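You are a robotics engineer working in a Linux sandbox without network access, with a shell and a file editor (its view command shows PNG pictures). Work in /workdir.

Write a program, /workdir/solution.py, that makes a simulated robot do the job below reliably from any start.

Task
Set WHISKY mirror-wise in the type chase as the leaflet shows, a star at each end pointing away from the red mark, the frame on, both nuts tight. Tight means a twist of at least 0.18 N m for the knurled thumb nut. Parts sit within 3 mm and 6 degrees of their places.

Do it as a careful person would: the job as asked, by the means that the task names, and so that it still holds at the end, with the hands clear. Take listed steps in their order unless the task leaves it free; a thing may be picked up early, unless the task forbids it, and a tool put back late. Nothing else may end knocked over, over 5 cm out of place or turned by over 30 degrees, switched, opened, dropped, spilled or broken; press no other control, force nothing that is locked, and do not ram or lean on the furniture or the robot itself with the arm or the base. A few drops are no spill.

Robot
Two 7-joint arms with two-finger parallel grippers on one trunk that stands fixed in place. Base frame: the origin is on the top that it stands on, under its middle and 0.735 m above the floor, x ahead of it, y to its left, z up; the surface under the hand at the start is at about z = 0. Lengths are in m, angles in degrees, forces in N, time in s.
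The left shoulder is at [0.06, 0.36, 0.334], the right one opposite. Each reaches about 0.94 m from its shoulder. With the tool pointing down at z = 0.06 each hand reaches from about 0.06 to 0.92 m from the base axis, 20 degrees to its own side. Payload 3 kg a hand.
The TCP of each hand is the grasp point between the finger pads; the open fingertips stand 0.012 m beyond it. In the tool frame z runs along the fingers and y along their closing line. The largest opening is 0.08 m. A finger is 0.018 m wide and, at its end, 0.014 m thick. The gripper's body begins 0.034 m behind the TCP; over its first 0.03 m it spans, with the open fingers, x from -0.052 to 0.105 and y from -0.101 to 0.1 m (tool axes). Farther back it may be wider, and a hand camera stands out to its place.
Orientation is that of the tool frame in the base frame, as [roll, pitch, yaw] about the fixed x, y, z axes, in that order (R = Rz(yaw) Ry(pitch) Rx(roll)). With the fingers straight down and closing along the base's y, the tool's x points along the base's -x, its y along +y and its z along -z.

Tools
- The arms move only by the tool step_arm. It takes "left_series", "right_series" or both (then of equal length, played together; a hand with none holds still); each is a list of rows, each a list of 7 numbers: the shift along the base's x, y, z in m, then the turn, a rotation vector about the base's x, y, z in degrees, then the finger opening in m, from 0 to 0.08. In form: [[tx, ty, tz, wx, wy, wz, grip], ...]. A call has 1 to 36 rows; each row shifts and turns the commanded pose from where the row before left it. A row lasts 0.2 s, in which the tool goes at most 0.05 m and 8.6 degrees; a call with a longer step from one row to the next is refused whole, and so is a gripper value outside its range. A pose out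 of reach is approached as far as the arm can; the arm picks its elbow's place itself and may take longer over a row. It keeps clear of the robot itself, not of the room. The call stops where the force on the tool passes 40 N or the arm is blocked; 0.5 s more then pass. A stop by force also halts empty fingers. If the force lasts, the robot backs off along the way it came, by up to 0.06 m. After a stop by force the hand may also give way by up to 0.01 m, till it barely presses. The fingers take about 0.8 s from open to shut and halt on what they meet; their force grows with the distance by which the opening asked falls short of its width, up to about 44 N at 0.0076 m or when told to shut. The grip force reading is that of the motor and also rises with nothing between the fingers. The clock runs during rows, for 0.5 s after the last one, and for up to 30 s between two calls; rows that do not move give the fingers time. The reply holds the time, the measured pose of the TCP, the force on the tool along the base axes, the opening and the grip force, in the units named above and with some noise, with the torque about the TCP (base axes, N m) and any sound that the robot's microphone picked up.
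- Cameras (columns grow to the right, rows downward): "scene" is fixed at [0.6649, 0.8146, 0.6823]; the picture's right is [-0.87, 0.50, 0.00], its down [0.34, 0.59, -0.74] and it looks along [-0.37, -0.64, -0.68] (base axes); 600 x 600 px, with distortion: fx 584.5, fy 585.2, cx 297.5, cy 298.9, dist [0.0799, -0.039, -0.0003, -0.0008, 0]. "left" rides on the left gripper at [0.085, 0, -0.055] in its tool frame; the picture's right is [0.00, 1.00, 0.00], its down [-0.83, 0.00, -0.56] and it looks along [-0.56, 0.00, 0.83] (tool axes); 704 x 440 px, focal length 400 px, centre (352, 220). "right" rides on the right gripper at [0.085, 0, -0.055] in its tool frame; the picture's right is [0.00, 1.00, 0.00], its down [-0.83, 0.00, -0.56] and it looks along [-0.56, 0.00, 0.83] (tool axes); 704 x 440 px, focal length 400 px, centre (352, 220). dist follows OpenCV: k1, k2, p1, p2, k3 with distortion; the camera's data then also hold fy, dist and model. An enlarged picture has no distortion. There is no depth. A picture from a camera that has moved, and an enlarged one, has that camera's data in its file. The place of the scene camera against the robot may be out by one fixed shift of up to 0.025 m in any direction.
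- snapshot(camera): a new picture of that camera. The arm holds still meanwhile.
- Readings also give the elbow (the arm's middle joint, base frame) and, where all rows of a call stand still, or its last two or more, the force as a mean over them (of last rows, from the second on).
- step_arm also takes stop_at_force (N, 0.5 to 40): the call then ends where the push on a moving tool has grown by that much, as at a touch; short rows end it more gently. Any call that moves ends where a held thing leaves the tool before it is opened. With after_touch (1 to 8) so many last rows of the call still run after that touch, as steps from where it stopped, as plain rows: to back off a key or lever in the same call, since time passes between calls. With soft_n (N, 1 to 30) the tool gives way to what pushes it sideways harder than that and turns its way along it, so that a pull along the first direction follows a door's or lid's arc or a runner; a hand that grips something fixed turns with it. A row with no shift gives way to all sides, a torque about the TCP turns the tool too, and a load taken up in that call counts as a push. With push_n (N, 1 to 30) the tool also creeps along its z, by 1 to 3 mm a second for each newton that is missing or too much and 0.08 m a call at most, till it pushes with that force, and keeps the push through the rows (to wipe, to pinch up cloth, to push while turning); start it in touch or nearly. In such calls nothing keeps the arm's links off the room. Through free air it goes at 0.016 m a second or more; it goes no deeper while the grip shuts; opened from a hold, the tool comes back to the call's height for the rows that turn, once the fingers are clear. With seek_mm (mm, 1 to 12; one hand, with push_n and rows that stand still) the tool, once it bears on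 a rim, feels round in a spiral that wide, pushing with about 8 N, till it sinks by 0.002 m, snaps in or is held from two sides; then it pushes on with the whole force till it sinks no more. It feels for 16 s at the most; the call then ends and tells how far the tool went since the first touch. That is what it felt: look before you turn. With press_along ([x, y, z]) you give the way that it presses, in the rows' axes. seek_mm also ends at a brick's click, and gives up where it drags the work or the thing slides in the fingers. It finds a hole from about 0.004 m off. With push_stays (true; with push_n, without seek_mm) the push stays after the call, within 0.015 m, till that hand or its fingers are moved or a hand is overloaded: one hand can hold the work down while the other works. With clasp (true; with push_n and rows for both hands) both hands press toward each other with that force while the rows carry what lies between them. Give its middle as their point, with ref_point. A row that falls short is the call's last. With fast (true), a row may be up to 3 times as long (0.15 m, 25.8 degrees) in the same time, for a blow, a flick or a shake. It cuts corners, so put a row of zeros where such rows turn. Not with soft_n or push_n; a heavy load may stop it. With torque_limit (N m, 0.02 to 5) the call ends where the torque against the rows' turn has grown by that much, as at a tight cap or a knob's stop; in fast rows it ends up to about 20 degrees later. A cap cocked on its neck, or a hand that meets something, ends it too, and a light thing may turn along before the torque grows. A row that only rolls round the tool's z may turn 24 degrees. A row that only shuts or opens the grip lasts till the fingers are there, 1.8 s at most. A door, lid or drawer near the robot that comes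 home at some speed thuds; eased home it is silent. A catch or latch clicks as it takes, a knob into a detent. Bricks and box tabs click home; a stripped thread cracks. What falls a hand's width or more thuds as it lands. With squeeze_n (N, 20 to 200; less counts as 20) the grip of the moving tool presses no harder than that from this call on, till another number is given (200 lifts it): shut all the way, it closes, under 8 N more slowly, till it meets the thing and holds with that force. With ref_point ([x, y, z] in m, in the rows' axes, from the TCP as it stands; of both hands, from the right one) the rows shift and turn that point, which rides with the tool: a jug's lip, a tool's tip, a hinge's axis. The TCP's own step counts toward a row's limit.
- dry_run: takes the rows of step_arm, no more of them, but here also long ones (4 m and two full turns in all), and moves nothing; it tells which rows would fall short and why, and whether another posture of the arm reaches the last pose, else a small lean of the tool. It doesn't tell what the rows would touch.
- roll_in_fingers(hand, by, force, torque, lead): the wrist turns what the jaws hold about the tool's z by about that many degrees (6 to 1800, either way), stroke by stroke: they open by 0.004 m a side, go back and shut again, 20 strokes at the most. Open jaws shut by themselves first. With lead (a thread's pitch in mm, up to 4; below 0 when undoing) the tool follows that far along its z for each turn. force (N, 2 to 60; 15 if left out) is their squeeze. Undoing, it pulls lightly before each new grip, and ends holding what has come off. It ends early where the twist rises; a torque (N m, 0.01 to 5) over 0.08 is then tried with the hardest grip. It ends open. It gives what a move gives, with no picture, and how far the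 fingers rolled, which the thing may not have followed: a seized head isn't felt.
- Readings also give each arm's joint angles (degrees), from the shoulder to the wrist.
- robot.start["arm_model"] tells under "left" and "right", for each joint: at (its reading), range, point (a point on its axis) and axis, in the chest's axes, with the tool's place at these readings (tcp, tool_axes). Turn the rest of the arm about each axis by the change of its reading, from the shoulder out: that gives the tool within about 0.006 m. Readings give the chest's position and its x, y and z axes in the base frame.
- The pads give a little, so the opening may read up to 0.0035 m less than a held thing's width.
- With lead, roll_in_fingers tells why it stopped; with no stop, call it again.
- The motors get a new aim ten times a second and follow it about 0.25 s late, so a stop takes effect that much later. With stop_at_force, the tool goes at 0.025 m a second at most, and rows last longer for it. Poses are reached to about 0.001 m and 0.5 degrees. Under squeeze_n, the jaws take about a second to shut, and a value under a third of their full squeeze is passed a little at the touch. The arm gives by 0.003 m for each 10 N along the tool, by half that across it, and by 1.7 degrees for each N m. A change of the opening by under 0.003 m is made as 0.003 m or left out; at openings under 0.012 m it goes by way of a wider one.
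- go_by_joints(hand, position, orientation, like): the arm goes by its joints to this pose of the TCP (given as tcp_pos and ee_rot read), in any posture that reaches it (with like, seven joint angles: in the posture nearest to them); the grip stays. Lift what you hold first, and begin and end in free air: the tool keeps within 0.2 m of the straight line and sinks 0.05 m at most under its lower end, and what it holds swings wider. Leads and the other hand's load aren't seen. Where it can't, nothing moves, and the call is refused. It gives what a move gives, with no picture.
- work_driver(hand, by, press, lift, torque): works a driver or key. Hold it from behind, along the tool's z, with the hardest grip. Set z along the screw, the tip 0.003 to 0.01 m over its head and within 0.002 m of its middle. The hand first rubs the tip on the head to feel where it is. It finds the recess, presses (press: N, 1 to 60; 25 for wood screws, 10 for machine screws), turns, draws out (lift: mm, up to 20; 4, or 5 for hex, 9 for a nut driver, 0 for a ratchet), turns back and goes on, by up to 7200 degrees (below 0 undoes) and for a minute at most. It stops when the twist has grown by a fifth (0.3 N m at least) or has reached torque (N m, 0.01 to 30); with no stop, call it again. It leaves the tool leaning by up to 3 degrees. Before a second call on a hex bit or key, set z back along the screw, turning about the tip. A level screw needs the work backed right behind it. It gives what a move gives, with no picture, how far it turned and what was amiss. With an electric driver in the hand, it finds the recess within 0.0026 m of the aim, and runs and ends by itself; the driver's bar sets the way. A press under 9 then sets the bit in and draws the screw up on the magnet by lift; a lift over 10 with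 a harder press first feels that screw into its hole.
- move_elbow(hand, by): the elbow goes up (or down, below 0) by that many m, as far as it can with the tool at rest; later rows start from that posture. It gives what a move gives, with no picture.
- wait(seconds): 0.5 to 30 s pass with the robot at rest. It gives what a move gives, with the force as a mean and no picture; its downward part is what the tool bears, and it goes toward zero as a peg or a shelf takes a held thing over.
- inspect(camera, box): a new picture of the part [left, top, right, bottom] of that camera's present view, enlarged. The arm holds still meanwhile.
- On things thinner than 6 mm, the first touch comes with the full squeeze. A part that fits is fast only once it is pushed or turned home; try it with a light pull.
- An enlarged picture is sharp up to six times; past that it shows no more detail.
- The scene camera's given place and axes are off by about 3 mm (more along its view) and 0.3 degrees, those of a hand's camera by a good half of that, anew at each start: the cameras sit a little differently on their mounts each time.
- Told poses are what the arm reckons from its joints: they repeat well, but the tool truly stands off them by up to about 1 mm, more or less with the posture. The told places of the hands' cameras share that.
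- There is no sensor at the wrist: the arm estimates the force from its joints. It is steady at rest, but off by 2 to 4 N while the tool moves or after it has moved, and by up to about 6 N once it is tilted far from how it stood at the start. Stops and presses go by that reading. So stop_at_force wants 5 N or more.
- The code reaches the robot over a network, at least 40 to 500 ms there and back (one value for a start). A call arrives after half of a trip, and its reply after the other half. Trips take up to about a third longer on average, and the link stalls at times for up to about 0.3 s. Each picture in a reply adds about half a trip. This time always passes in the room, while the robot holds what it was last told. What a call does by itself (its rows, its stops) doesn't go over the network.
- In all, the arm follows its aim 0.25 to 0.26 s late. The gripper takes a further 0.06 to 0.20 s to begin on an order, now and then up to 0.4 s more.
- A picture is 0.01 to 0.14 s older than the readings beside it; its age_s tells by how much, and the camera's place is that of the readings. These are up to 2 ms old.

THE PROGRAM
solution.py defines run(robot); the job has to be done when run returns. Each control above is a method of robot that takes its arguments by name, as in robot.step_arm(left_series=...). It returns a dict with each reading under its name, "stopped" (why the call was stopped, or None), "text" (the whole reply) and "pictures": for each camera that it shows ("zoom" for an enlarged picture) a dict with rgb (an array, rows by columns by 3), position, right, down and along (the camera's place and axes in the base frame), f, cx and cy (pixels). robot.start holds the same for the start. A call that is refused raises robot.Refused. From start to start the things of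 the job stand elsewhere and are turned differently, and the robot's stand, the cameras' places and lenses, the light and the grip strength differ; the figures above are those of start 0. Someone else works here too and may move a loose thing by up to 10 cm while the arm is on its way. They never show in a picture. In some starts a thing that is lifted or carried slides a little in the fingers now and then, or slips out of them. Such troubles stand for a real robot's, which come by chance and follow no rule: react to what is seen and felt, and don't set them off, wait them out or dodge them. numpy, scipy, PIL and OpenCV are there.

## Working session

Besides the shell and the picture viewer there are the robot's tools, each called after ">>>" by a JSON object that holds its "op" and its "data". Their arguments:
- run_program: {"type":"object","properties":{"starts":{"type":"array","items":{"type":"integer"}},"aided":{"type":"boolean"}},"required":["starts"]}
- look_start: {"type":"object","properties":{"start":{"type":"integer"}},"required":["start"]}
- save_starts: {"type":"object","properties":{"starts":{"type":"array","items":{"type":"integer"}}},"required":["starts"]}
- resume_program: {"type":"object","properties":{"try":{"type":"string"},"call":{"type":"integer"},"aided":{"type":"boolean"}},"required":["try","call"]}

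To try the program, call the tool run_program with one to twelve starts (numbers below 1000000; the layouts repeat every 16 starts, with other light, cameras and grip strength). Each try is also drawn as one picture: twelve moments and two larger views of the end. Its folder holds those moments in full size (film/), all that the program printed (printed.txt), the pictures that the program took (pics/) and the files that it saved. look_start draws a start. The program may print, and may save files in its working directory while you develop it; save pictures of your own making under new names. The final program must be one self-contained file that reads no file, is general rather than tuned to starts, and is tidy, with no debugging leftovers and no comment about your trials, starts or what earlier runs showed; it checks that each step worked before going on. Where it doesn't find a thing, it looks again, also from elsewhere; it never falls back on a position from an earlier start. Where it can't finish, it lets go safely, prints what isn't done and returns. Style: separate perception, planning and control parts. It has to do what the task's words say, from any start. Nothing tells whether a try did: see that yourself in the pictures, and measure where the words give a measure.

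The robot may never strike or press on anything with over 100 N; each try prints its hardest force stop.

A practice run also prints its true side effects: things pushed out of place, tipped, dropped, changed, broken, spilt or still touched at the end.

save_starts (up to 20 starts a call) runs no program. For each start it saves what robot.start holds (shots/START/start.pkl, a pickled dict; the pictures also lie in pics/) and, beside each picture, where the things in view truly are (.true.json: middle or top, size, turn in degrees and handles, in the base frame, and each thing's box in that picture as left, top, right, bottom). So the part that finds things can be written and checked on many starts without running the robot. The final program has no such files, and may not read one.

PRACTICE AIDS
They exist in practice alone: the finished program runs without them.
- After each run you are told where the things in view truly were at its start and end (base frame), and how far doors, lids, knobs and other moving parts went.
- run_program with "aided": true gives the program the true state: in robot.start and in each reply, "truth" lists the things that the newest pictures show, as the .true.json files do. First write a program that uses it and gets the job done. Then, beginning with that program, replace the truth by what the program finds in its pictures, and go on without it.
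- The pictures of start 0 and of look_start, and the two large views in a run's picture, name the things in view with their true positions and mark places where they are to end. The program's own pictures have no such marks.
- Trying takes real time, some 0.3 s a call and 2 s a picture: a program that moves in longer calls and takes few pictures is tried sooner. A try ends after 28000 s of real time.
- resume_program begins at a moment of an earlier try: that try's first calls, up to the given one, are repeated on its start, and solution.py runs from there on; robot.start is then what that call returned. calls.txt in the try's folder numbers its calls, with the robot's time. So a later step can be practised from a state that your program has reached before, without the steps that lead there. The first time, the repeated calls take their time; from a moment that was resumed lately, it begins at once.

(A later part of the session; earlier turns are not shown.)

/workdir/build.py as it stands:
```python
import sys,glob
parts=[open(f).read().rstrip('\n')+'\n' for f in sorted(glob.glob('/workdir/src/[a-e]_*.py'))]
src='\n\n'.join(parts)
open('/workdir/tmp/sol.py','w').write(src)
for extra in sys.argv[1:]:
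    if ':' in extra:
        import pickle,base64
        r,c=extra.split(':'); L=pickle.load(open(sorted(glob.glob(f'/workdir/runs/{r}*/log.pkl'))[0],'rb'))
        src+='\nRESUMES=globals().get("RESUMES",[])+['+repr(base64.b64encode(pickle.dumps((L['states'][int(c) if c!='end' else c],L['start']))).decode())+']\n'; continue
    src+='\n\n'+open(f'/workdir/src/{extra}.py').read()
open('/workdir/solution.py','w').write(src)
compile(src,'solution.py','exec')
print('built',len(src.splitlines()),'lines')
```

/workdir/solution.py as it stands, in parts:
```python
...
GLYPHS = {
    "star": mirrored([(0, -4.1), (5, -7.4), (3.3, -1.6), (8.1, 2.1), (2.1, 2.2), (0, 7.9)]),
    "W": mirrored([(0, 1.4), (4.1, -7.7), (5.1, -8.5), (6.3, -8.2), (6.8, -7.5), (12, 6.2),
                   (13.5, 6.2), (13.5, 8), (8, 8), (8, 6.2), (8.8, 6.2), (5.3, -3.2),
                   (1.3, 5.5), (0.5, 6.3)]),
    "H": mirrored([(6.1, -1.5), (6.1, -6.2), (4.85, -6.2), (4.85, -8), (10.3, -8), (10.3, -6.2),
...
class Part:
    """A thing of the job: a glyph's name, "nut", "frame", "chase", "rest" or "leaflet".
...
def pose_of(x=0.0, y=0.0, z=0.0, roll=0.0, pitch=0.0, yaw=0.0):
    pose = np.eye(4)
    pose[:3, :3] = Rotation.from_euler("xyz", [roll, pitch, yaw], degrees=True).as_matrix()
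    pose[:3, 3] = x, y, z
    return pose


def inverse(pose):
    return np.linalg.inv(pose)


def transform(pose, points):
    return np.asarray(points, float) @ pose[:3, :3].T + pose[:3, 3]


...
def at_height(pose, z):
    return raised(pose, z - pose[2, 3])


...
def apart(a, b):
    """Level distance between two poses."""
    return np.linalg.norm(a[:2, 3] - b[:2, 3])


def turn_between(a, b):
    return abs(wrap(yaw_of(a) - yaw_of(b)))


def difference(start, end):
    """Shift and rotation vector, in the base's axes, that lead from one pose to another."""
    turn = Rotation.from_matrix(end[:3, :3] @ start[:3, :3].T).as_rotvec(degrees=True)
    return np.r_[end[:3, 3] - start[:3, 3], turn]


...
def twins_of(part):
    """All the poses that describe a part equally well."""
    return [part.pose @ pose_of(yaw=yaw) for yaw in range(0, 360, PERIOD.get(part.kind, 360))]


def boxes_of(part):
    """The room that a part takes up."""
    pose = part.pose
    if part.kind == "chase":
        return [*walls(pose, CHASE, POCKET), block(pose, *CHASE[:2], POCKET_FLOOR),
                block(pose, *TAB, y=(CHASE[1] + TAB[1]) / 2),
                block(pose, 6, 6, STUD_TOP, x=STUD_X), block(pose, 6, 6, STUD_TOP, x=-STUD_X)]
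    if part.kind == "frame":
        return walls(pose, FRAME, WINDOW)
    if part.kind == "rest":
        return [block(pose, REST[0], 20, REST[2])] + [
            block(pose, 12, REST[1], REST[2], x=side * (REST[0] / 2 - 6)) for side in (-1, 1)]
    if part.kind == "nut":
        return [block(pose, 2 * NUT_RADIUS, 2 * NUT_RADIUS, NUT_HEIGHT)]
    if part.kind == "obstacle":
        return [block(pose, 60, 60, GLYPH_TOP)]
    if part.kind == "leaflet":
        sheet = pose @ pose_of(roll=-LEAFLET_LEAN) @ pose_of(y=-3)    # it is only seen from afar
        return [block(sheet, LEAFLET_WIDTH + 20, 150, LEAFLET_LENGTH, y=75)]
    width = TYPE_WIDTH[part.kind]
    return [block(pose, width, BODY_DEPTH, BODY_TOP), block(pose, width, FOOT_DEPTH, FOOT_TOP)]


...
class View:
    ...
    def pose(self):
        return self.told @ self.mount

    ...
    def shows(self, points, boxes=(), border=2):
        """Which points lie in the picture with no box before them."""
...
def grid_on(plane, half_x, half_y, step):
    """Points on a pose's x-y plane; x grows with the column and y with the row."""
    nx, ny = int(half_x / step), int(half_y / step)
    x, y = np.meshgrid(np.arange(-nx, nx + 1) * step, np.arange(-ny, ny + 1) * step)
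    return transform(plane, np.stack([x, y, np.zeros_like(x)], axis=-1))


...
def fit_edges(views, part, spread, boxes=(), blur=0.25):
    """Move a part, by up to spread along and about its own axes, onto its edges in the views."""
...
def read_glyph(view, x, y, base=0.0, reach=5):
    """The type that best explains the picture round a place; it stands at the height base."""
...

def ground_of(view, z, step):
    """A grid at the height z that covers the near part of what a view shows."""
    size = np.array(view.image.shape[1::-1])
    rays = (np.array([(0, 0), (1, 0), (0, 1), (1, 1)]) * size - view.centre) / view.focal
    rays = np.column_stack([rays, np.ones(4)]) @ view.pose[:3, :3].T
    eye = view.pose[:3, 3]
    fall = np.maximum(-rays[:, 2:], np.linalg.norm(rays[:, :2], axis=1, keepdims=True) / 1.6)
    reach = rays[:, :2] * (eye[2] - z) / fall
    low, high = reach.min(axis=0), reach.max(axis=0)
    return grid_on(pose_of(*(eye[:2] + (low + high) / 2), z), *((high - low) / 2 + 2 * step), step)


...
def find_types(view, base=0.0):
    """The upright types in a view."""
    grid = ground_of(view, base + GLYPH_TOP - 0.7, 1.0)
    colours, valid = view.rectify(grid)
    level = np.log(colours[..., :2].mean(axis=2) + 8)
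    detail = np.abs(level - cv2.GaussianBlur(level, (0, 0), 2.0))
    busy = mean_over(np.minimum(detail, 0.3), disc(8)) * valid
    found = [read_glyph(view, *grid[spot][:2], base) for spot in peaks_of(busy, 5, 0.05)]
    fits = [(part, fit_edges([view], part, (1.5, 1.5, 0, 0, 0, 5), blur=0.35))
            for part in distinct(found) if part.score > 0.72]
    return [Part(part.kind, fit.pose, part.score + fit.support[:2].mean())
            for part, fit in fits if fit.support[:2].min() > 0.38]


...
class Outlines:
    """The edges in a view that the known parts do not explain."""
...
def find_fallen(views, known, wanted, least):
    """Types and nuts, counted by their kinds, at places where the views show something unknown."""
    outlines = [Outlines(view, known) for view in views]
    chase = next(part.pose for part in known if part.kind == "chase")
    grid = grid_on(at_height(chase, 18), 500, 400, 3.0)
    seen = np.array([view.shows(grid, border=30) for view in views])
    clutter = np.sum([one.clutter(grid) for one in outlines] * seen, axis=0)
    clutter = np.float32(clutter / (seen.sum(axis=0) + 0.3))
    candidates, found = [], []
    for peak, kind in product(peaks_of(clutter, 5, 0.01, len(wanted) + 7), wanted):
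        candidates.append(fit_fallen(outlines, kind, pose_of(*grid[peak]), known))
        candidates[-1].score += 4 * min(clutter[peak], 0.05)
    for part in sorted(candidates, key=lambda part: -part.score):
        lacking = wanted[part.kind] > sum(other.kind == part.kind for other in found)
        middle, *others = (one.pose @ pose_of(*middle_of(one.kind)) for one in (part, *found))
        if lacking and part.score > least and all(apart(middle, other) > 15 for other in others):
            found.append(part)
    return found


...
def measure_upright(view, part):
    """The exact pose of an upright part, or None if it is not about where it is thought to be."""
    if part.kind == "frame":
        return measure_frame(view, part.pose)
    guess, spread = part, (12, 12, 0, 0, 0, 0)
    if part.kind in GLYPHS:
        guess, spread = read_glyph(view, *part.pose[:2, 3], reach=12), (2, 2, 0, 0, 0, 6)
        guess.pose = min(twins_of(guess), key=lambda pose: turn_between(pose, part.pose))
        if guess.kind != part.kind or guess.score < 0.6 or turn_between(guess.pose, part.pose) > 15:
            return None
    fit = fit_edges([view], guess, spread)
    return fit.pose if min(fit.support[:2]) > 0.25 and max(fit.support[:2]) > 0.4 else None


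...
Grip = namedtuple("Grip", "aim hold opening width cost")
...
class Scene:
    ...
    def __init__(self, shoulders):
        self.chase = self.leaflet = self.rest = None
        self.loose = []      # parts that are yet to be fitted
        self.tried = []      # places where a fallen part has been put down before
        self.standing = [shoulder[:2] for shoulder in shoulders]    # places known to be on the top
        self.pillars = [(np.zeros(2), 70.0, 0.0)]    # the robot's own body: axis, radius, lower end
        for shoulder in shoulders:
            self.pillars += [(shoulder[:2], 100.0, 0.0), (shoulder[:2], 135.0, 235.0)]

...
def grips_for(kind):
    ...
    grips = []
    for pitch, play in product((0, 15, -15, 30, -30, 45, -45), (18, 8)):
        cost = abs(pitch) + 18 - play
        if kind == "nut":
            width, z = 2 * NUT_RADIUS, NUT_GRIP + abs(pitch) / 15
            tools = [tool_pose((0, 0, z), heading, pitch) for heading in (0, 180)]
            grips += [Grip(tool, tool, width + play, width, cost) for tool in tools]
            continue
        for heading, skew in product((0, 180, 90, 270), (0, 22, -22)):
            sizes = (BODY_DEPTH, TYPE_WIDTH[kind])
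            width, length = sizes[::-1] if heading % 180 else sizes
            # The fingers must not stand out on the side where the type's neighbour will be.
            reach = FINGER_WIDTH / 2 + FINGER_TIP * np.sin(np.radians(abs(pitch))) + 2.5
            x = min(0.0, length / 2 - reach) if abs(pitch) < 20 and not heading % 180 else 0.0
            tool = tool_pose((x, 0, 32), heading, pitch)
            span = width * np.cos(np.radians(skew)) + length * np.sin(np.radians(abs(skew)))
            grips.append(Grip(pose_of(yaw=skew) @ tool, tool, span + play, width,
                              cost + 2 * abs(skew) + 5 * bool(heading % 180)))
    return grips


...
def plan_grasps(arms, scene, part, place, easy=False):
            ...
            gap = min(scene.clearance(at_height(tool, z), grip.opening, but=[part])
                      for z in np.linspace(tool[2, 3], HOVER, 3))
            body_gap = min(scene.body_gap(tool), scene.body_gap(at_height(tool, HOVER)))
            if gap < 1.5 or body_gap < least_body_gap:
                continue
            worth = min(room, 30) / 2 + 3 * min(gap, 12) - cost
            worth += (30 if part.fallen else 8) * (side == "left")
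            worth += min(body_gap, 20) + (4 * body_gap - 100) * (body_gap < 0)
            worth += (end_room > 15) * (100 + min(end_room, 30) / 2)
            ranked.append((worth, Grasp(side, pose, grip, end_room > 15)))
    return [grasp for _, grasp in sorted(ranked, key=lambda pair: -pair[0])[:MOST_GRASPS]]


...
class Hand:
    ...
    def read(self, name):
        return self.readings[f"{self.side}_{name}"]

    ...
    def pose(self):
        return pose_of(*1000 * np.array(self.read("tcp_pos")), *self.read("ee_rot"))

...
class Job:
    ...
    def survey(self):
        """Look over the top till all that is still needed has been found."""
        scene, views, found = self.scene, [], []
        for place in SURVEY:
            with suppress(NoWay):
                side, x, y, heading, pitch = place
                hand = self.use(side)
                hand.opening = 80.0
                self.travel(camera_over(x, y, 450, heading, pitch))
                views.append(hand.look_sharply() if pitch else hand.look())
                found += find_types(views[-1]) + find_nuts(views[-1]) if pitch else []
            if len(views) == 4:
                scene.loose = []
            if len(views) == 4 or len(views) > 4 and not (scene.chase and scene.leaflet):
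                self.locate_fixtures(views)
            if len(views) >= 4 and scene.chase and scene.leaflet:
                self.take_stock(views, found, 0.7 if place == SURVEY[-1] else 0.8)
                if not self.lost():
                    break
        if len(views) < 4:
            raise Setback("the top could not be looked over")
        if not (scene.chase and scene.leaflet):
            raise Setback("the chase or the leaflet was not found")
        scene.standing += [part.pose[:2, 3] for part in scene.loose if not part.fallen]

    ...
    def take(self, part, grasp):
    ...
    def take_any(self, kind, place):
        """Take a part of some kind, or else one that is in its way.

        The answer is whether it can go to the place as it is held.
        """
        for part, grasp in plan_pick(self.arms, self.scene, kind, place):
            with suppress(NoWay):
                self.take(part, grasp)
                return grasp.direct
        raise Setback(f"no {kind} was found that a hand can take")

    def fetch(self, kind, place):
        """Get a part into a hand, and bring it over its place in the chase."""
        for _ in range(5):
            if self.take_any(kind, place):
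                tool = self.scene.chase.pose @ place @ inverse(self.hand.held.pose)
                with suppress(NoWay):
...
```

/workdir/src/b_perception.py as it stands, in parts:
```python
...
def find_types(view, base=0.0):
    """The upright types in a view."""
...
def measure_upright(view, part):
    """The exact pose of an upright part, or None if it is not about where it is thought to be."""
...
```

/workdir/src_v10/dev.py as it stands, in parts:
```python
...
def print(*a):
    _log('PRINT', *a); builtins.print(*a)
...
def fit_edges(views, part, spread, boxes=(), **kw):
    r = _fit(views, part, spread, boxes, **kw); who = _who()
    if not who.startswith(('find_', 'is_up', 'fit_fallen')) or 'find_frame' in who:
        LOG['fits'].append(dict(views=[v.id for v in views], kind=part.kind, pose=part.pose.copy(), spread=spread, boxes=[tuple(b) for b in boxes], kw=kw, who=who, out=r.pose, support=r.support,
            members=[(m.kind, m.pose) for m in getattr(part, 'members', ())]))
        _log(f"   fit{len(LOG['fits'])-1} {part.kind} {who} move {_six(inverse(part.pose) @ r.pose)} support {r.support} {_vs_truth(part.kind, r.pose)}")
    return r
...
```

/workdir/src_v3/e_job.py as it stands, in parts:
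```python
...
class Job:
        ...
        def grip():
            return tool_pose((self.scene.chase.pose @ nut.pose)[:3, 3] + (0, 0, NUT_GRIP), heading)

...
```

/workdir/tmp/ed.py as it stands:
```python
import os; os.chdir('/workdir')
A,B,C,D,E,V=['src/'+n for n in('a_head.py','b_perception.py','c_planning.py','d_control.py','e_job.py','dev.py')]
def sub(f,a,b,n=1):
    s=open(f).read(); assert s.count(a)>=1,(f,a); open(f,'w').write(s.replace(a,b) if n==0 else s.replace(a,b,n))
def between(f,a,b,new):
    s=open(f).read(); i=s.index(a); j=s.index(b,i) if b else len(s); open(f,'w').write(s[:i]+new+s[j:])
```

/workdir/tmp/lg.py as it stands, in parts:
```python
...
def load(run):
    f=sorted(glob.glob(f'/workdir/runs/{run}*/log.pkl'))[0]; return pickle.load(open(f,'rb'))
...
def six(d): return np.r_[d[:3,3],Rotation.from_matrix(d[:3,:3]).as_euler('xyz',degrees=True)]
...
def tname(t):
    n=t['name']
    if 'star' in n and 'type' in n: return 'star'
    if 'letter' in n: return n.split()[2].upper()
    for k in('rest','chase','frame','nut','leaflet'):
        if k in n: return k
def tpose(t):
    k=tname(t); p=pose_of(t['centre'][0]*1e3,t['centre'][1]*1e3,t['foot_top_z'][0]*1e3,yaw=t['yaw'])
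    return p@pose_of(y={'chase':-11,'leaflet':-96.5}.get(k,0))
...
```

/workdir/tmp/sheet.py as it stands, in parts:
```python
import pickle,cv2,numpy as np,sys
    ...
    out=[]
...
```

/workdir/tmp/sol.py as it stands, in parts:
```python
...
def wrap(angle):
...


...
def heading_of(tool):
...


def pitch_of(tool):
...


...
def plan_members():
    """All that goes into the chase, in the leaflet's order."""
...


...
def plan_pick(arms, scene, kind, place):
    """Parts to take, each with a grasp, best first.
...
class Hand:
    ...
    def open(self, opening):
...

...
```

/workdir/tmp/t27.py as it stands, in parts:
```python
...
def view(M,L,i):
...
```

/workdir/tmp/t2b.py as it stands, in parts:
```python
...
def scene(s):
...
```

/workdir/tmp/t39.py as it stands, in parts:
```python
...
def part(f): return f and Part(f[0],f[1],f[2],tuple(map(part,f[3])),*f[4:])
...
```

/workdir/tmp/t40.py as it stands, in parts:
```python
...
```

```bash
cd /workdir; cat > tmp/e43.py <<'E'
from ed import *
sub(B, '''def ground_of(view, z, step):''', '''def fit_glyph(view, glyph, spread, blur=0.25):
    """Fit a type as it was read. A star reads alike at five turns; its body tells them apart."""
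    turns = range(0, 360, 72 if glyph.kind == "star" else 360)
    guesses = [Part(glyph.kind, glyph.pose @ pose_of(yaw=turn)) for turn in turns]
    fits = [fit_edges([view], guess, spread, blur=blur) for guess in guesses]
    return max(fits, key=lambda fit: fit.support[:2].sum())


def ground_of(view, z, step):''')
sub(B, '''(part, fit_edges([view], part, (1.5, 1.5, 0, 0, 0, 5), blur=0.35))''',
       '''(part, fit_glyph(view, part, (1.5, 1.5, 0, 0, 0, 5), blur=0.35))''')
sub(B, '''    guess, spread = part, (12, 12, 0, 0, 0, 0)
    if part.kind in GLYPHS:
        guess, spread = read_glyph(view, *part.pose[:2, 3], reach=12), (2, 2, 0, 0, 0, 6)
        guess.pose = min(twins_of(guess), key=lambda pose: turn_between(pose, part.pose))
        if guess.kind != part.kind or guess.score < 0.6 or turn_between(guess.pose, part.pose) > 15:
            return None
    fit = fit_edges([view], guess, spread)
''', '''    if part.kind == "nut":
        fit = fit_edges([view], part, (12, 12, 0, 0, 0, 0))
    else:
        glyph = read_glyph(view, *part.pose[:2, 3], reach=12)
        glyph.pose = min(twins_of(glyph), key=lambda pose: turn_between(pose, part.pose))
        fit = fit_glyph(view, glyph, (2, 2, 0, 0, 0, 6))
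        if glyph.kind != part.kind or glyph.score < 0.6 or turn_between(fit.pose, part.pose) > 15:
            return None
''')
sub(B, '''    """Types and nuts, counted by their kinds, at places where the views show something unknown."""
    outlines = [Outlines(view, known) for view in views]
    chase = next(part.pose for part in known if part.kind == "chase")
    grid = grid_on(at_height(chase, 18), 500, 400, 3.0)
    seen = np.array([view.shows(grid, border=30) for view in views])
''', '''    """Types and nuts, counted by their kinds, at places where the views show something unknown.

    The strip behind the leaflet, with the stores along the wall, is left alone.
    """
    outlines = [Outlines(view, known) for view in views]
    poses = {part.kind: part.pose for part in known}
    grid = grid_on(at_height(poses["chase"], 18), 500, 400, 3.0)
    in_front = transform(inverse(poses["leaflet"]), grid)[..., 1] < 60
    seen = np.array([view.shows(grid, border=30) & in_front for view in views])
''')
sub(C, '''        self.tried = []      # places where a fallen part has been put down before
''', '''        self.tried = []      # places where a fallen part has been put down before
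        self.missed = []     # poses of the tool at which a grasp has failed
''')
sub(C, '''(0, 180, 90, 270), (0, 22, -22)):''', '''(0, 180, 90, 270), (0, 12, -12, 22, -22)):''')
sub(C, '''            grips.append(Grip(pose_of(yaw=skew) @ tool, tool, span + play, width,
                              cost + 2 * abs(skew) + 5 * bool(heading % 180)))''',
'''            may_jam = abs(skew) > np.degrees(np.arctan2(length, width)) - 21    # corner to corner
            grips.append(Grip(pose_of(yaw=skew) @ tool, tool, span + play, width,
                              cost + 2 * abs(skew) + 5 * bool(heading % 180) + 30 * may_jam))''')
sub(C, '''            worth += (end_room > 15) * (100 + min(end_room, 30) / 2)
''', '''            worth += (end_room > 15) * (100 + min(end_room, 30) / 2)
            worth -= 60 * sum(np.abs(difference(tool, other)).max() < 9 for other in scene.missed)
''')
sub(E, '''            with suppress(NoWay):
                self.take(part, grasp)
                return grasp.direct
''', '''            try:
                self.take(part, grasp)
                return grasp.direct
            except NoWay:
                continue
            except Setback:
                self.scene.missed.append(grasp.pose @ grasp.grip.aim)
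                raise
''')
E
(cd tmp; python3 e43.py); python3 build.py; awk 'length>100' solution.py; python3 tmp/unused.py; python3 tmp/t40.py | cut -c1-200; cat tmp/t2b.py | head -40; ls tmp/scene*.pkl | wc -l
```

```text
built 2271 lines
once: []
[ 0.37 -2.43  1.27 -0.1   0.06  0.03]
417 tool [209.15 400.25 101.15] 152 -30 star [207.5 401.5   0.    0.    0.   42. ] 0.83 fit [207.87 401.52   0.     0.     0.    39.95] [0.84 0.67] True
463 tool [208.98 400.29 102.3 ] 152 -30 star [208.5 401.5   0.    0.    0.  -30. ] 0.84 fit [208.4  401.16  -0.     0.     0.    39.97] [0.8  0.62] True
510 tool [209.01 399.94 101.  ] 152 -30 star [207.5 401.5   0.    0.    0.   42. ] 0.84 fit [208.11 401.48   0.     0.     0.    40.03] [0.81 0.6 ] True
557 tool [209.68 400.04 100.87] 152 -30 star [208.5 401.5   0.    0.    0.   42. ] 0.84 fit [208.65 401.05  -0.     0.     0.    40.05] [0.81 0.71] True
608 tool [209.76 399.71 101.07] 153 -30 star [ 208.5  400.5    0.     0.     0.  -102. ] 0.84 fit [208.2  400.82  -0.     0.     0.    40.56] [0.81 0.7 ] True
655 tool [210.14 399.6  101.36] 152 -30 star [ 208.5  400.5    0.     0.     0.  -102. ] 0.84 fit [208.23 400.58  -0.     0.     0.    40.54] [0.82 0.67] True
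701 tool [209.58 399.86 102.27] 152 -30 star [ 208.5  400.5    0.     0.     0.  -102. ] 0.85 fit [208.43 400.55  -0.     0.     0.    40.46] [0.78 0.62] True
from sv import *
import json
from multiprocessing import Pool
def setup(s):
    st=pickle.load(open(f'/workdir/shots/{s}/start.pkl','rb'))
    chest=pose_of(*(1000*np.array(st['chest position'])))
    arms={h:Kinematics(st['arm_model'][h],chest,pose_of(*(1000*np.array(st[h+'_tcp_pos'])),*st[h+'_ee_rot'])) for h in('left','right')}
    return arms,Scene([a.shoulder for a in arms.values()])
def scene(s):
    try: return pickle.load(open(f'/workdir/tmp/scene{s}.pkl','rb'))
    except FileNotFoundError: pass
    L=loadS(s); V=[view(L,i) for i in range(4)]; arms,sc=setup(s); t=time.time()
    sc.leaflet=find_leaflet(V); sc.chase=find_chase(V); fr=find_frame(V); sc.rest=Part('rest',at_height(fr.pose,0))
    found=[p for v in V[:3] for p in find_types(v)+find_nuts(v)]
    found=[p for p in found if gap_between(p.pose[None,:3,3],sc.boxes())>8]
    sc.loose=distinct(found)+[fr]; sc.standing+=[p.pose[:2,3] for p in sc.loose]
    T=truth_of(L); print(s,round(time.time()-t),' '.join(f'{p.kind}[{p.score:.2f}]{near(p,T):.0f}' for p in [sc.chase,sc.leaflet]+sc.loose),flush=True)
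    pickle.dump((arms,sc),open(f'/workdir/tmp/scene{s}.pkl','wb')); return arms,sc
def one(s):
    arms,sc=scene(s); t=time.time(); out=[]
    jobs=[(k,slot_of(i)) for i,k in enumerate(LINE)]+[('frame',pose_of(z=22)),('nut',pose_of(113,0,30)),('nut',pose_of(-113,0,30))]
    for k,place in jobs:
        c=[p for p in sc.loose if p.kind==k]
        if not c: out.append(k+':MISSING'); continue
        p=min(c,key=lambda p:p.pose[1,3])
        G=plan_grasps(arms,sc,p,place); sc.loose.remove(p)
        if not G: out.append(f'{p.kind}:NONE'); continue
        g=G[0]; o=f'{p.kind}:{g.side[0]}{pitch_of(g.grip):.0f}'.replace('-0','0')
        if not g.direct:
            pl=plan_set_down(arms,sc,g.side,Part(p.kind,inverse(g.grip)),place)
            o+=f'/{g.width:.0f}'+(f'->({pl[0,3]:.0f},{pl[1,3]:.0f})' if pl is not None else '->NONE')
        out.append(o); sc.chase.members+=(Part(k,place),)
    return f"{s} {time.time()-t:.0f}s "+' '.join(out)
if __name__=='__main__':
    print('\n'.join(Pool(2).map(one,range(16,32))))
16
```

```bash
cd /workdir; cat > tmp/t43.py <<'E'
import sys; sys.path.insert(0,'/workdir/tmp')
from lg import *
from multiprocessing import Pool
def job(f):
    L=pickle.load(open(f,'rb')); out=[]; bad=0; n=0; m=0
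    for i,v in enumerate(L['views']):
        T=[t for t in v['truth'] if tname(t)=='star' and t['tilt']<2 and t['foot_top_z'][0]<0.003]
        if v['who'].startswith('look<take'):
            for t in T:
                if apart(tpose(t),v['tool'])<15:
                    p=measure_upright(view(L,i),Part('star',tpose(t))); n+=1
                    if p is None or apart(p,tpose(t))>3 or turn_between(p,tpose(t))>3: out.append(f'take {i} {None if p is None else six(p)} vs {six(tpose(t))}')
        elif v['who'].startswith('look_sharply') and i<4:
            for p in find_types(view(L,i)):
                for t in T:
                    if p.kind=='star' and apart(p.pose,tpose(t))<10:
                        m+=1
                        if turn_between(p.pose,tpose(t))>6: out.append(f'survey {i} {six(p.pose)} {p.score:.2f} vs {six(tpose(t))}')
    return f"{f.split('/')[3]} takes {n} survey {m} "+'; '.join(out)
with Pool(4) as P:
    for r in P.map(job,sorted(glob.glob('/workdir/runs/04[34]*/log.pkl'))): print(r)
E
timeout 570 python3 tmp/t43.py
```

```text
043_start36 takes 2 survey 3 
043_start38 takes 3 survey 5 
043_start40 takes 4 survey 3 
043_start41 takes 2 survey 5 
043_start42 takes 2 survey 6 
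043_start43 takes 2 survey 6 
043_start44 takes 2 survey 6 
043_start45 takes 2 survey 6 
043_start46 takes 2 survey 5 
043_start47 takes 2 survey 6 
043_start54 takes 2 survey 5 
043_start59 takes 2 survey 6 
044_start43 takes 3 survey 6 
044_start48 takes 2 survey 6 
044_start49 takes 2 survey 5 
044_start50 takes 3 survey 5 
044_start51 takes 2 survey 5 
044_start52 takes 2 survey 3 
044_start53 takes 4 survey 6 
044_start55 takes 2 survey 6 
044_start56 takes 3 survey 3 
044_start57 takes 2 survey 3 
044_start58 takes 2 survey 6 
044_start60 takes 2 survey 6 
```

```bash
cd /workdir; cat > tmp/t44.py <<'E'
import sys; sys.path.insert(0,'/workdir/tmp')
from lg import *
import time
from multiprocessing import Pool
def name(g):
    sk=wrap(heading_of(g.grip.aim)-heading_of(g.grip.hold))
    return f"{g.side[0]}p{pitch_of(g.grip.hold):.0f}{'s%.0f'%abs(sk) if abs(sk)>1 else ''}{'' if g.direct else '*'}".replace('-0','0')
def one(s):
    arms,sc=pickle.load(open(f'/workdir/tmp/scene{s}.pkl','rb')); sc.missed=[]; sc.tried=[]; out=[]; t=time.time()
    for m in plan_members()[:8]:
        sc.missed=[]; seq=[]
        for k in range(3):
            p,g=next(plan_pick(arms,sc,m.kind,m.pose),(None,None))
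            if p is None: seq.append('NONE'); break
            if k==0: first=p
            seq.append(('' if p.kind==m.kind else p.kind+'!')+name(g)); sc.missed.append(g.pose@g.grip.aim)
            if seq[0] in('lp0','rp0'): break
        if seq[0] not in('lp0','rp0'): out.append(m.kind+':'+'>'.join(seq))
        c=first if first.kind==m.kind else next(q for q in sc.loose if q.kind==m.kind)
        sc.loose.remove(c); sc.chase.members+=(m,)
    return f"{s-16} {time.time()-t:.0f}s "+' '.join(out)
with Pool(4) as P: print('\n'.join(P.map(one,range(16,32))))
E
timeout 570 python3 tmp/t44.py
```

```text
Traceback (most recent call last):
  File "/workdir/tmp/t44.py", line 22, in <module>
    with Pool(4) as P: print('\n'.join(P.map(one,range(16,32))))
                             ~~~~~~~~~^^^^^^^^^^^^^^^^^^^^^^^^^
TypeError: sequence item 4: expected str instance, NoneType found
```

```bash
cd /workdir; sed -i "s/        c=first if first.kind==m.kind else next(q for q in sc.loose if q.kind==m.kind)/        c=first if first.kind==m.kind and first in sc.loose else next((q for q in sc.loose if q.kind==m.kind),None)/; s/        sc.loose.remove(c); sc.chase.members+=(m,)/        sc.loose=[q for q in sc.loose if q is not c]; sc.chase.members+=(m,)/" tmp/t44.py; timeout 570 python3 tmp/t44.py
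```

```text
0 124s star:rp-15s22>rp-15s22>lp0 Y:rp-15>rp-15s12>rp15
1 105s Y:rp15>rp-15>rp15s12
2 123s H:rp-30*>rp-30s12*>rp-30s12* star:rp0*>lp15*>rp15*
3 97s Y:lp45*>lp45s12*>lp45s12*
4 143s H:rp-15*>rp-30*>rp-15s12* I:rp-15>rp-15s12>rp-15s12 S:rp-15*>rp15*>rp-30* Y:rp-30*>rp-30*>rp-30s12* star:NONE
5 98s H:rp-15s22>rp-15s22>rp-15s12 K:NONE
6 128s W:rp-15>rp15>rp-15s12 Y:lp15>lp-15>rp15
7 140s S:lp15>lp15>lp-15 Y:rp-30*>rp-30s12*>rp-30s12*
8 128s H:lp-15s12>lp15s12>lp0s22 star:rp-15s22>rp-15s22>rp-15s22
9 152s star:rp-15>rp15>rp-15s12 S:rp15>rp-15>rp15s12 Y:rp-30*>rp-15*>rp-15s12* star:lp15>lp15s12>lp15s12
10 111s star:lp15>lp15s12>lp15s12
11 139s W:rp-15>rp0>rp15 H:rp-15>rp-15s12>rp-15s12 Y:rp-15>rp15>rp-15s12 star:lp15>lp-15>lp15s12
12 103s S:rp-15>rp-15>rp-15s12
13 110s W:lp15>rp0>rp0 H:rp15s12>rp-15s12>rp0s22 I:rp15>rp-15>rp15s12
14 72s W:rp-15>rp-15s12>rp-15s22
15 74s star:rp-15>rp15>rp-15s12
```

```bash
cd /workdir; sed -i "s/if not who.startswith(('find_', 'is_up', 'fit_fallen')) or 'find_frame' in who:/if not who.startswith(('find_', 'is_up', 'fit_fallen', 'best_fit<measure_held', 'fit_glyph<find')) or 'find_frame' in who:/" src/dev.py; python3 build.py dev
```

```text
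built 2397 lines
```

>>> {"op": "run_program", "data": {"starts": [104,107,93,85], "aided": true}}

```text
start 104: the program ran to its end; ended at 1342 s after 584 calls; force stops 0; side effects: none; picture: runs/053_start104/film.png
truly, at the start (base frame, m): steel type chase middle [0.331, 0.161, 0.022], turned -136.0 degrees; brass star type middle [0.216, 0.228, 0.019], turned -102.0 degrees; brass letter y type middle [0.12, 0.136, 0.019], turned 54.0 degrees; brass letter k type middle [0.364, 0.319, 0.019], turned -28.0 degrees; brass letter s type middle [0.255, 0.194, 0.019], turned 136.0 degrees; brass letter i type middle [0.405, 0.366, 0.019], turned -121.0 degrees; brass letter h type middle [0.148, -0.072, 0.019], turned -121.0 degrees; brass letter w type middle [0.3, 0.261, 0.019], turned -54.0 degrees; brass star type middle [0.21, 0.402, 0.019], turned 40.0 degrees; orange clamp frame middle [0.471, 0.103, 0.018], turned -132.0 degrees; knurled thumb nut middle [0.293, -0.03, 0.007], turned -1.0 degrees; knurled thumb nut middle [0.206, -0.101, 0.007], turned -68.0 degrees; strap stamp leaflet middle [0.601, -0.005, 0.133], turned -135.0 degrees; frame rest middle [0.471, 0.103, 0.007], turned -132.0 degrees; small carton of rivets middle [0.401, -0.32, 0.025], turned -131.0 degrees
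truly, at the end (base frame, m): steel type chase middle [0.328, 0.163, 0.022], turned -137.0 degrees; brass star type middle [0.266, 0.119, 0.029], turned -137.0 degrees; brass letter y type middle [0.358, 0.207, 0.029], turned -137.0 degrees; brass letter k type middle [0.343, 0.193, 0.029], turned -137.0 degrees; brass letter s type middle [0.329, 0.179, 0.029], turned -137.0 degrees; brass letter i type middle [0.318, 0.169, 0.029], turned 43.0 degrees; brass letter h type middle [0.304, 0.155, 0.029], turned -137.0 degrees; brass letter w type middle [0.285, 0.137, 0.029], turned -137.0 degrees; brass star type middle [0.374, 0.222, 0.029], turned -136.0 degrees; orange clamp frame middle [0.321, 0.171, 0.026], turned -137.0 degrees; knurled thumb nut middle [0.238, 0.094, 0.037], turned 145.0 degrees; knurled thumb nut middle [0.402, 0.249, 0.037], turned -100.0 degrees
Setback: the Y slipped out of the fingers.
Setback: the fingers did not get the nut.
Done: the line is set, the frame is on and both nuts are tight.

start 107: the program ran to its end; ended at 1040 s after 545 calls; force stops 0; side effects: none; picture: runs/053_start107/film.png
truly, at the start (base frame, m): steel type chase middle [0.386, 0.2, 0.022], turned -134.0 degrees; brass star type middle [0.212, 0.212, 0.019], turned 27.0 degrees; brass letter y type middle [0.237, 0.339, 0.019], turned -138.0 degrees; brass letter k type middle [0.394, 0.479, 0.019], turned 102.0 degrees; brass letter s type middle [0.297, 0.284, 0.019], turned 126.0 degrees; brass letter i type middle [0.373, 0.358, 0.019], turned 106.0 degrees; brass letter h type middle [0.21, 0.29, 0.019], turned -29.0 degrees; brass letter w type middle [0.271, 0.378, 0.019], turned -38.0 degrees; brass star type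 middle [0.338, 0.422, 0.019], turned -171.0 degrees; orange clamp frame middle [0.525, 0.186, 0.018], turned -123.0 degrees; knurled thumb nut middle [0.326, -0.035, 0.007], turned -147.0 degrees; knurled thumb nut middle [0.238, 0.1, 0.007], turned -72.0 degrees; strap stamp leaflet middle [0.608, 0.034, 0.133], turned -135.0 degrees; frame rest middle [0.525, 0.186, 0.007], turned -123.0 degrees
truly, at the end (base frame, m): steel type chase middle [0.385, 0.2, 0.022], turned -134.0 degrees; brass star type middle [0.325, 0.153, 0.029], turned -134.0 degrees; brass letter y type middle [0.414, 0.245, 0.029], turned -134.0 degrees; brass letter k type middle [0.399, 0.23, 0.029], turned -134.0 degrees; brass letter s type middle [0.386, 0.216, 0.029], turned -134.0 degrees; brass letter i type middle [0.375, 0.205, 0.029], turned -134.0 degrees; brass letter h type middle [0.362, 0.191, 0.029], turned 46.0 degrees; brass letter w type middle [0.343, 0.172, 0.029], turned -135.0 degrees; brass star type middle [0.43, 0.261, 0.029], turned -135.0 degrees; orange clamp frame middle [0.378, 0.207, 0.026], turned -135.0 degrees; knurled thumb nut middle [0.456, 0.288, 0.037], turned 137.0 degrees; knurled thumb nut middle [0.298, 0.127, 0.037], turned 113.0 degrees
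Done: the line is set, the frame is on and both nuts are tight.

start 93: the program ran to its end; ended at 1210 s after 483 calls; force stops 0; side effects: none; picture: runs/053_start93/film.png
truly, at the start (base frame, m): steel type chase middle [0.359, 0.189, 0.022], turned -135.0 degrees; brass star type middle [0.204, 0.189, 0.019], turned -110.0 degrees; brass letter y type middle [0.186, 0.095, 0.019], turned 88.0 degrees; brass letter k type middle [0.423, 0.413, 0.019], turned -112.0 degrees; brass letter s type middle [0.318, 0.27, 0.019], turned 31.0 degrees; brass letter i type middle [0.235, 0.266, 0.019], turned 47.0 degrees; brass letter h type middle [0.078, 0.161, 0.019], turned -179.0 degrees; brass letter w type middle [0.347, 0.388, 0.019], turned 0.0 degrees; brass star type middle [0.404, 0.35, 0.019], turned -116.0 degrees; orange clamp frame middle [0.492, 0.17, 0.018], turned -133.0 degrees; knurled thumb nut middle [0.339, 0.023, 0.007], turned 137.0 degrees; knurled thumb nut middle [0.229, -0.015, 0.007], turned 102.0 degrees; strap stamp leaflet middle [0.621, 0.004, 0.133], turned -136.0 degrees; frame rest middle [0.492, 0.17, 0.007], turned -133.0 degrees
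truly, at the end (base frame, m): steel type chase middle [0.358, 0.189, 0.022], turned -135.0 degrees; brass star type middle [0.298, 0.143, 0.029], turned -135.0 degrees; brass letter y type middle [0.388, 0.234, 0.029], turned -135.0 degrees; brass letter k type middle [0.373, 0.219, 0.029], turned -135.0 degrees; brass letter s type middle [0.359, 0.206, 0.029], turned -135.0 degrees; brass letter i type middle [0.349, 0.194, 0.029], turned 45.0 degrees; brass letter h type middle [0.335, 0.181, 0.029], turned -135.0 degrees; brass letter w type middle [0.316, 0.162, 0.029], turned -135.0 degrees; brass star type middle [0.404, 0.25, 0.029], turned -135.0 degrees; orange clamp frame middle [0.351, 0.197, 0.026], turned 45.0 degrees; knurled thumb nut middle [0.271, 0.117, 0.037], turned -134.0 degrees; knurled thumb nut middle [0.431, 0.277, 0.037], turned 87.0 degrees
Done: the line is set, the frame is on and both nuts are tight.

start 85: the program ran to its end; ended at 1359 s after 841 calls; force stops 0; side effects: none; picture: runs/053_start85/film.png
truly, at the start (base frame, m): steel type chase middle [0.394, 0.231, 0.022], turned -129.0 degrees; brass star type middle [0.21, 0.196, 0.019], turned -165.0 degrees; brass letter y type middle [0.231, 0.1, 0.019], turned 129.0 degrees; brass letter k type middle [0.278, 0.506, 0.019], turned 114.0 degrees; brass letter s type middle [0.312, 0.3, 0.019], turned -69.0 degrees; brass letter i type middle [0.475, 0.397, 0.019], turned -139.0 degrees; brass letter h type middle [0.108, 0.216, 0.019], turned 81.0 degrees; brass letter w type middle [0.355, 0.329, 0.019], turned 87.0 degrees; brass star type middle [0.272, 0.406, 0.019], turned 30.0 degrees; orange clamp frame middle [0.559, 0.231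, 0.018], turned -130.0 degrees; knurled thumb nut middle [0.375, 0.081, 0.007], turned 133.0 degrees; knurled thumb nut middle [0.356, 0.027, 0.007], turned -39.0 degrees; strap stamp leaflet middle [0.631, 0.032, 0.133], turned -130.0 degrees; frame rest middle [0.559, 0.231, 0.007], turned -130.0 degrees; small carton of rivets middle [0.472, -0.249, 0.025], turned -131.0 degrees
truly, at the end (base frame, m): steel type chase middle [0.394, 0.23, 0.022], turned -129.0 degrees; brass star type middle [0.338, 0.178, 0.029], turned -129.0 degrees; brass letter y type middle [0.418, 0.278, 0.029], turned -129.0 degrees; brass letter k type middle [0.405, 0.262, 0.029], turned -129.0 degrees; brass letter s type middle [0.393, 0.247, 0.029], turned 51.0 degrees; brass letter i type middle [0.383, 0.235, 0.029], turned 51.0 degrees; brass letter h type middle [0.371, 0.22, 0.029], turned -129.0 degrees; brass letter w type middle [0.354, 0.199, 0.029], turned -129.0 degrees; brass star type middle [0.432, 0.295, 0.029], turned -129.0 degrees; orange clamp frame middle [0.385, 0.236, 0.026], turned 51.0 degrees; knurled thumb nut middle [0.314, 0.149, 0.037], turned -44.0 degrees; knurled thumb nut middle [0.456, 0.325, 0.037], turned -51.0 degrees
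Setback: the K slipped out of the fingers.
Setback: the frame slipped out of the fingers.
Done: the line is set, the frame is on and both nuts are tight.
```

```bash
cd /workdir; grep -n -B9 "did not get the nut" runs/053_start104/log.txt | cut -c1-170; echo; grep -h "seen .* FALLEN\|PRINT\|DROPTRUTH\|shut<take\|open<set_down" runs/053_start85/log.txt | cut -c1-125
```

```text
499-#443 986s l feel_to<face_nut<tighten_nut n5 [238.8  94.2  47.4] h-136.7 p0.1 F[0.6, -2.2, 0.0] Tz0.03 w40.3 q[18, 12, 26, 165, -47, 7, -46]  
500-#444 988s l lift<tighten_nut<attempt n6 [238.1  93.4  99.8] h-136.6 p0.0 F[0.6, -0.5, -2.6] Tz0.01 w40.3 q[1, -9, 64, 169, 29, 17, -100]  
501-#446 1000s l follow<go_by<travel n11 [ 204.4 -102.1   99.5] h-74.9 p-0.0 F[-1.2, -1.3, -0.7] Tz0.17 w45.1 q[26, 21, 43, 139, -30, 29, 19]  
502-#447 view 70 look<take<take_any f400
503-   fit129 nut measure_upright<take<take_any move [-0.62  0.84  0.   -0.   -0.   -0.  ] support [0.82 0.52 0.81 0.32 0.54 0.  ] truth -0.0 -1.0 0.0 yaw -7.0 tilt 0
504-#448 1002s l follow<take<take_any n4 [ 205.4 -100.8   69.8] h-74.9 p-0.0 F[-1.7, -3.3, -1.1] Tz0.04 w45.1 q[30, 25, 37, 138, -36, 26, 23]  
505-#449 1005s l feel_to<take<take_any n13 [ 205.2 -101.2   15.9] h-74.9 p-0.0 F[0.0, -2.3, -0.1] Tz-0.01 w45.1 q[38, 33, 28, 135, -45, 21, 30]  
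506-#450 1007s l shut<take<take_any n2 [ 205.2 -101.2   15.9] h-74.9 p-0.0 F[-0.1, -2.4, -0.2] Tz-0.02 w0.0 q[38, 33, 28, 135, -45, 21, 30]  
507-#451 1008s l open<take<take_any n1 [ 205.2 -101.2   15.9] h-74.9 p-0.0 F[-0.1, -2.4, -0.1] Tz-0.01 w44.7 q[38, 33, 28, 135, -45, 21, 30]  
508:PRINT Setback: the fingers did not get the nut.

#57 79s r shut<take<take_any n2 [210.4 196.1  32. ] h-165.0 p0.1 F[-0.1, -2.5, 0.6] Tz-0.12 w19.8 q[61, 35, 13, 120, -17, 27,
#76 112s r shut<take<take_any n2 [355.5 328.7  31.8] h86.3 p0.1 F[0.0, -2.2, 1.8] Tz-0.01 w19.8 q[71, 60, -5, 70, 6, 50, -22]
#99 155s r shut<take<take_any n2 [108.8 214.6  31.7] h93.3 p-15.2 F[0.4, -1.5, 2.6] Tz-0.1 w19.8 q[83, 34, 3, 128, 12, 3, -19
#123 204s l shut<take<take_any n2 [471.8 393.9  32.1] h41.1 p0.1 F[0.9, -0.9, 0.5] Tz0.16 w19.8 q[-4, 19, -1, 152, 2, 9, 34] 
#149 257s r shut<take<take_any n2 [313.5 297.4  31.6] h111.5 p0.2 F[-0.1, -0.4, 2.3] Tz0.2 w19.8 q[46, 56, 29, 85, -34, 47, -
#174 302s l shut<take<take_any n2 [278.6 506.7  32.2] h24.0 p15.2 F[0.5, -2.7, 0.8] Tz0.0 w21.2 q[-37, 9, 2, 168, -10, 18, -1
#181 313s l open<set_down<fetch n1 [324.2 287.4  32.2] h-15.4 p14.9 F[1.4, -1.5, 1.6] Tz0.14 w37.4 q[-11, 10, 22, 166, -16, 2
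#190 334s r shut<take<take_any n2 [323.8 287.4  32.4] h74.4 p0.3 F[1.7, -2.1, 2.0] Tz0.04 w19.8 q[51, 53, 20, 88, -23, 44, 6]
DROPTRUTH [('chase', [394, 231, 22], 0), ('K', [317, 260, 12], 97), ('S', [394, 247, 30], 0), ('I', [384, 235, 30], 0), ('H',
PRINT Setback: the K slipped out of the fingers.
   seen K FALLEN 0.90 [323.99 277.83  15.13  97.45  -0.97 -19.94] truth 0.1 19.2 18.1 yaw 1.1 tilt 97
#226 402s l shut<take<take_any n2 [319.  260.1  15.5] h160.0 p-11.8 F[0.4, -0.4, 2.3] Tz0.11 w38.2 q[26, 14, -3, 167, 6, 11, 
#233 419s l open<set_down<fetch n1 [179.1  44.9  16.7] h-24.4 p0.1 F[-1.1, 0.8, 1.9] Tz0.17 w54.0 q[43, 20, 13, 158, -60, 5, 
   seen K FALLEN 0.93 [170.88  29.27  14.27  95.64   1.17 152.8 ] truth -0.0 18.6 17.3 yaw -1.2 tilt 97
#261 470s l shut<take<take_any n2 [184.5  56.2  20.4] h-117.1 p-25.3 F[1.1, 0.9, 1.6] Tz-0.04 w21.2 q[56, 17, 12, 155, 118, 1
#268 486s l open<set_down<fetch n1 [326.2 295.4  32.7] h74.7 p66.2 F[-2.3, 1.7, 4.0] Tz0.2 w37.4 q[-16, 27, 0, 150, 58, 67, 2
#299 533s r shut<take<take_any n2 [323.8 289.1  32.3] h164.0 p-0.3 F[1.3, -2.9, 1.3] Tz-0.15 w19.8 q[50, 53, 21, 87, -24, 45,
#321 571s r shut<take<take_any n2 [232.2  98.6  32.4] h128.5 p-0.3 F[-0.8, -2.3, 2.5] Tz-0.14 w19.8 q[53, 27, 14, 137, -20, 1
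#531 634s r shut<take<take_any n2 [272.5 406.1  32.4] h120.5 p-15.1 F[-1.2, -3.7, 1.7] Tz-0.05 w22.7 q[55, 69, 29, 63, -21, 4
#538 646s r open<set_down<fetch n1 [273.1 226.8  32.5] h70.2 p-14.2 F[0.4, -0.4, 0.5] Tz0.02 w38.9 q[60, 39, 8, 118, -21, 10,
#546 663s r shut<take<take_any n2 [273.2 226.2  31.9] h160.2 p-0.2 F[0.7, -3.0, 2.3] Tz-0.15 w19.8 q[57, 41, 13, 108, -15, 32
#575 718s l shut<take<take_any n2 [544.1 214.7  28.5] h49.9 p0.1 F[0.2, -0.4, 2.5] Tz0.08 w43.6 q[7, 28, 8, 134, -12, 19, 75]
DROPTRUTH [('chase', [395, 230, 22], 0), ('star', [339, 178, 30], 0), ('Y', [419, 278, 30], 0), ('K', [406, 262, 30], 1), ('S
PRINT Setback: the frame slipped out of the fingers.
#624 810s l shut<take<take_any n2 [374.8  81.1  15.5] h-105.0 p0.0 F[2.9, -1.5, 0.3] Tz-0.01 w26.3 q[33, 23, 6, 149, -16, 8, 
#735 1116s l shut<take<take_any n2 [356.4  27.2  15.6] h-119.6 p-0.2 F[1.7, -0.5, 1.5] Tz-0.04 w25.9 q[14, 29, 26, 142, -48, 
PRINT Done: the line is set, the frame is on and both nuts are tight.
```

```bash
cd /workdir; grep "seen nut" runs/053_start104/log.txt | tail -2 | cut -c1-120; python3 build.py; awk 'length>100' solution.py; python3 tmp/unused.py; grep -c "pickle\|truth\|DEV" solution.py; rm -rf src_v11; cp -r src src_v11; cp solution.py tmp/solution_v11.py; md5sum solution.py
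```

```text
   seen nut 0.78 [292.69 -32.36  -0.     0.     0.     0.  ] truth -0.3 -2.4 -0.0 yaw 1.0 tilt 0
   seen nut 0.84 [211.97 -24.8    0.    -0.     0.    -0.  ] truth 1.7 -0.6 0.0 yaw -4.0 tilt 0
built 2271 lines
once: []
0
b70bf1e8c662be797d6489fb977f5c41  solution.py
```

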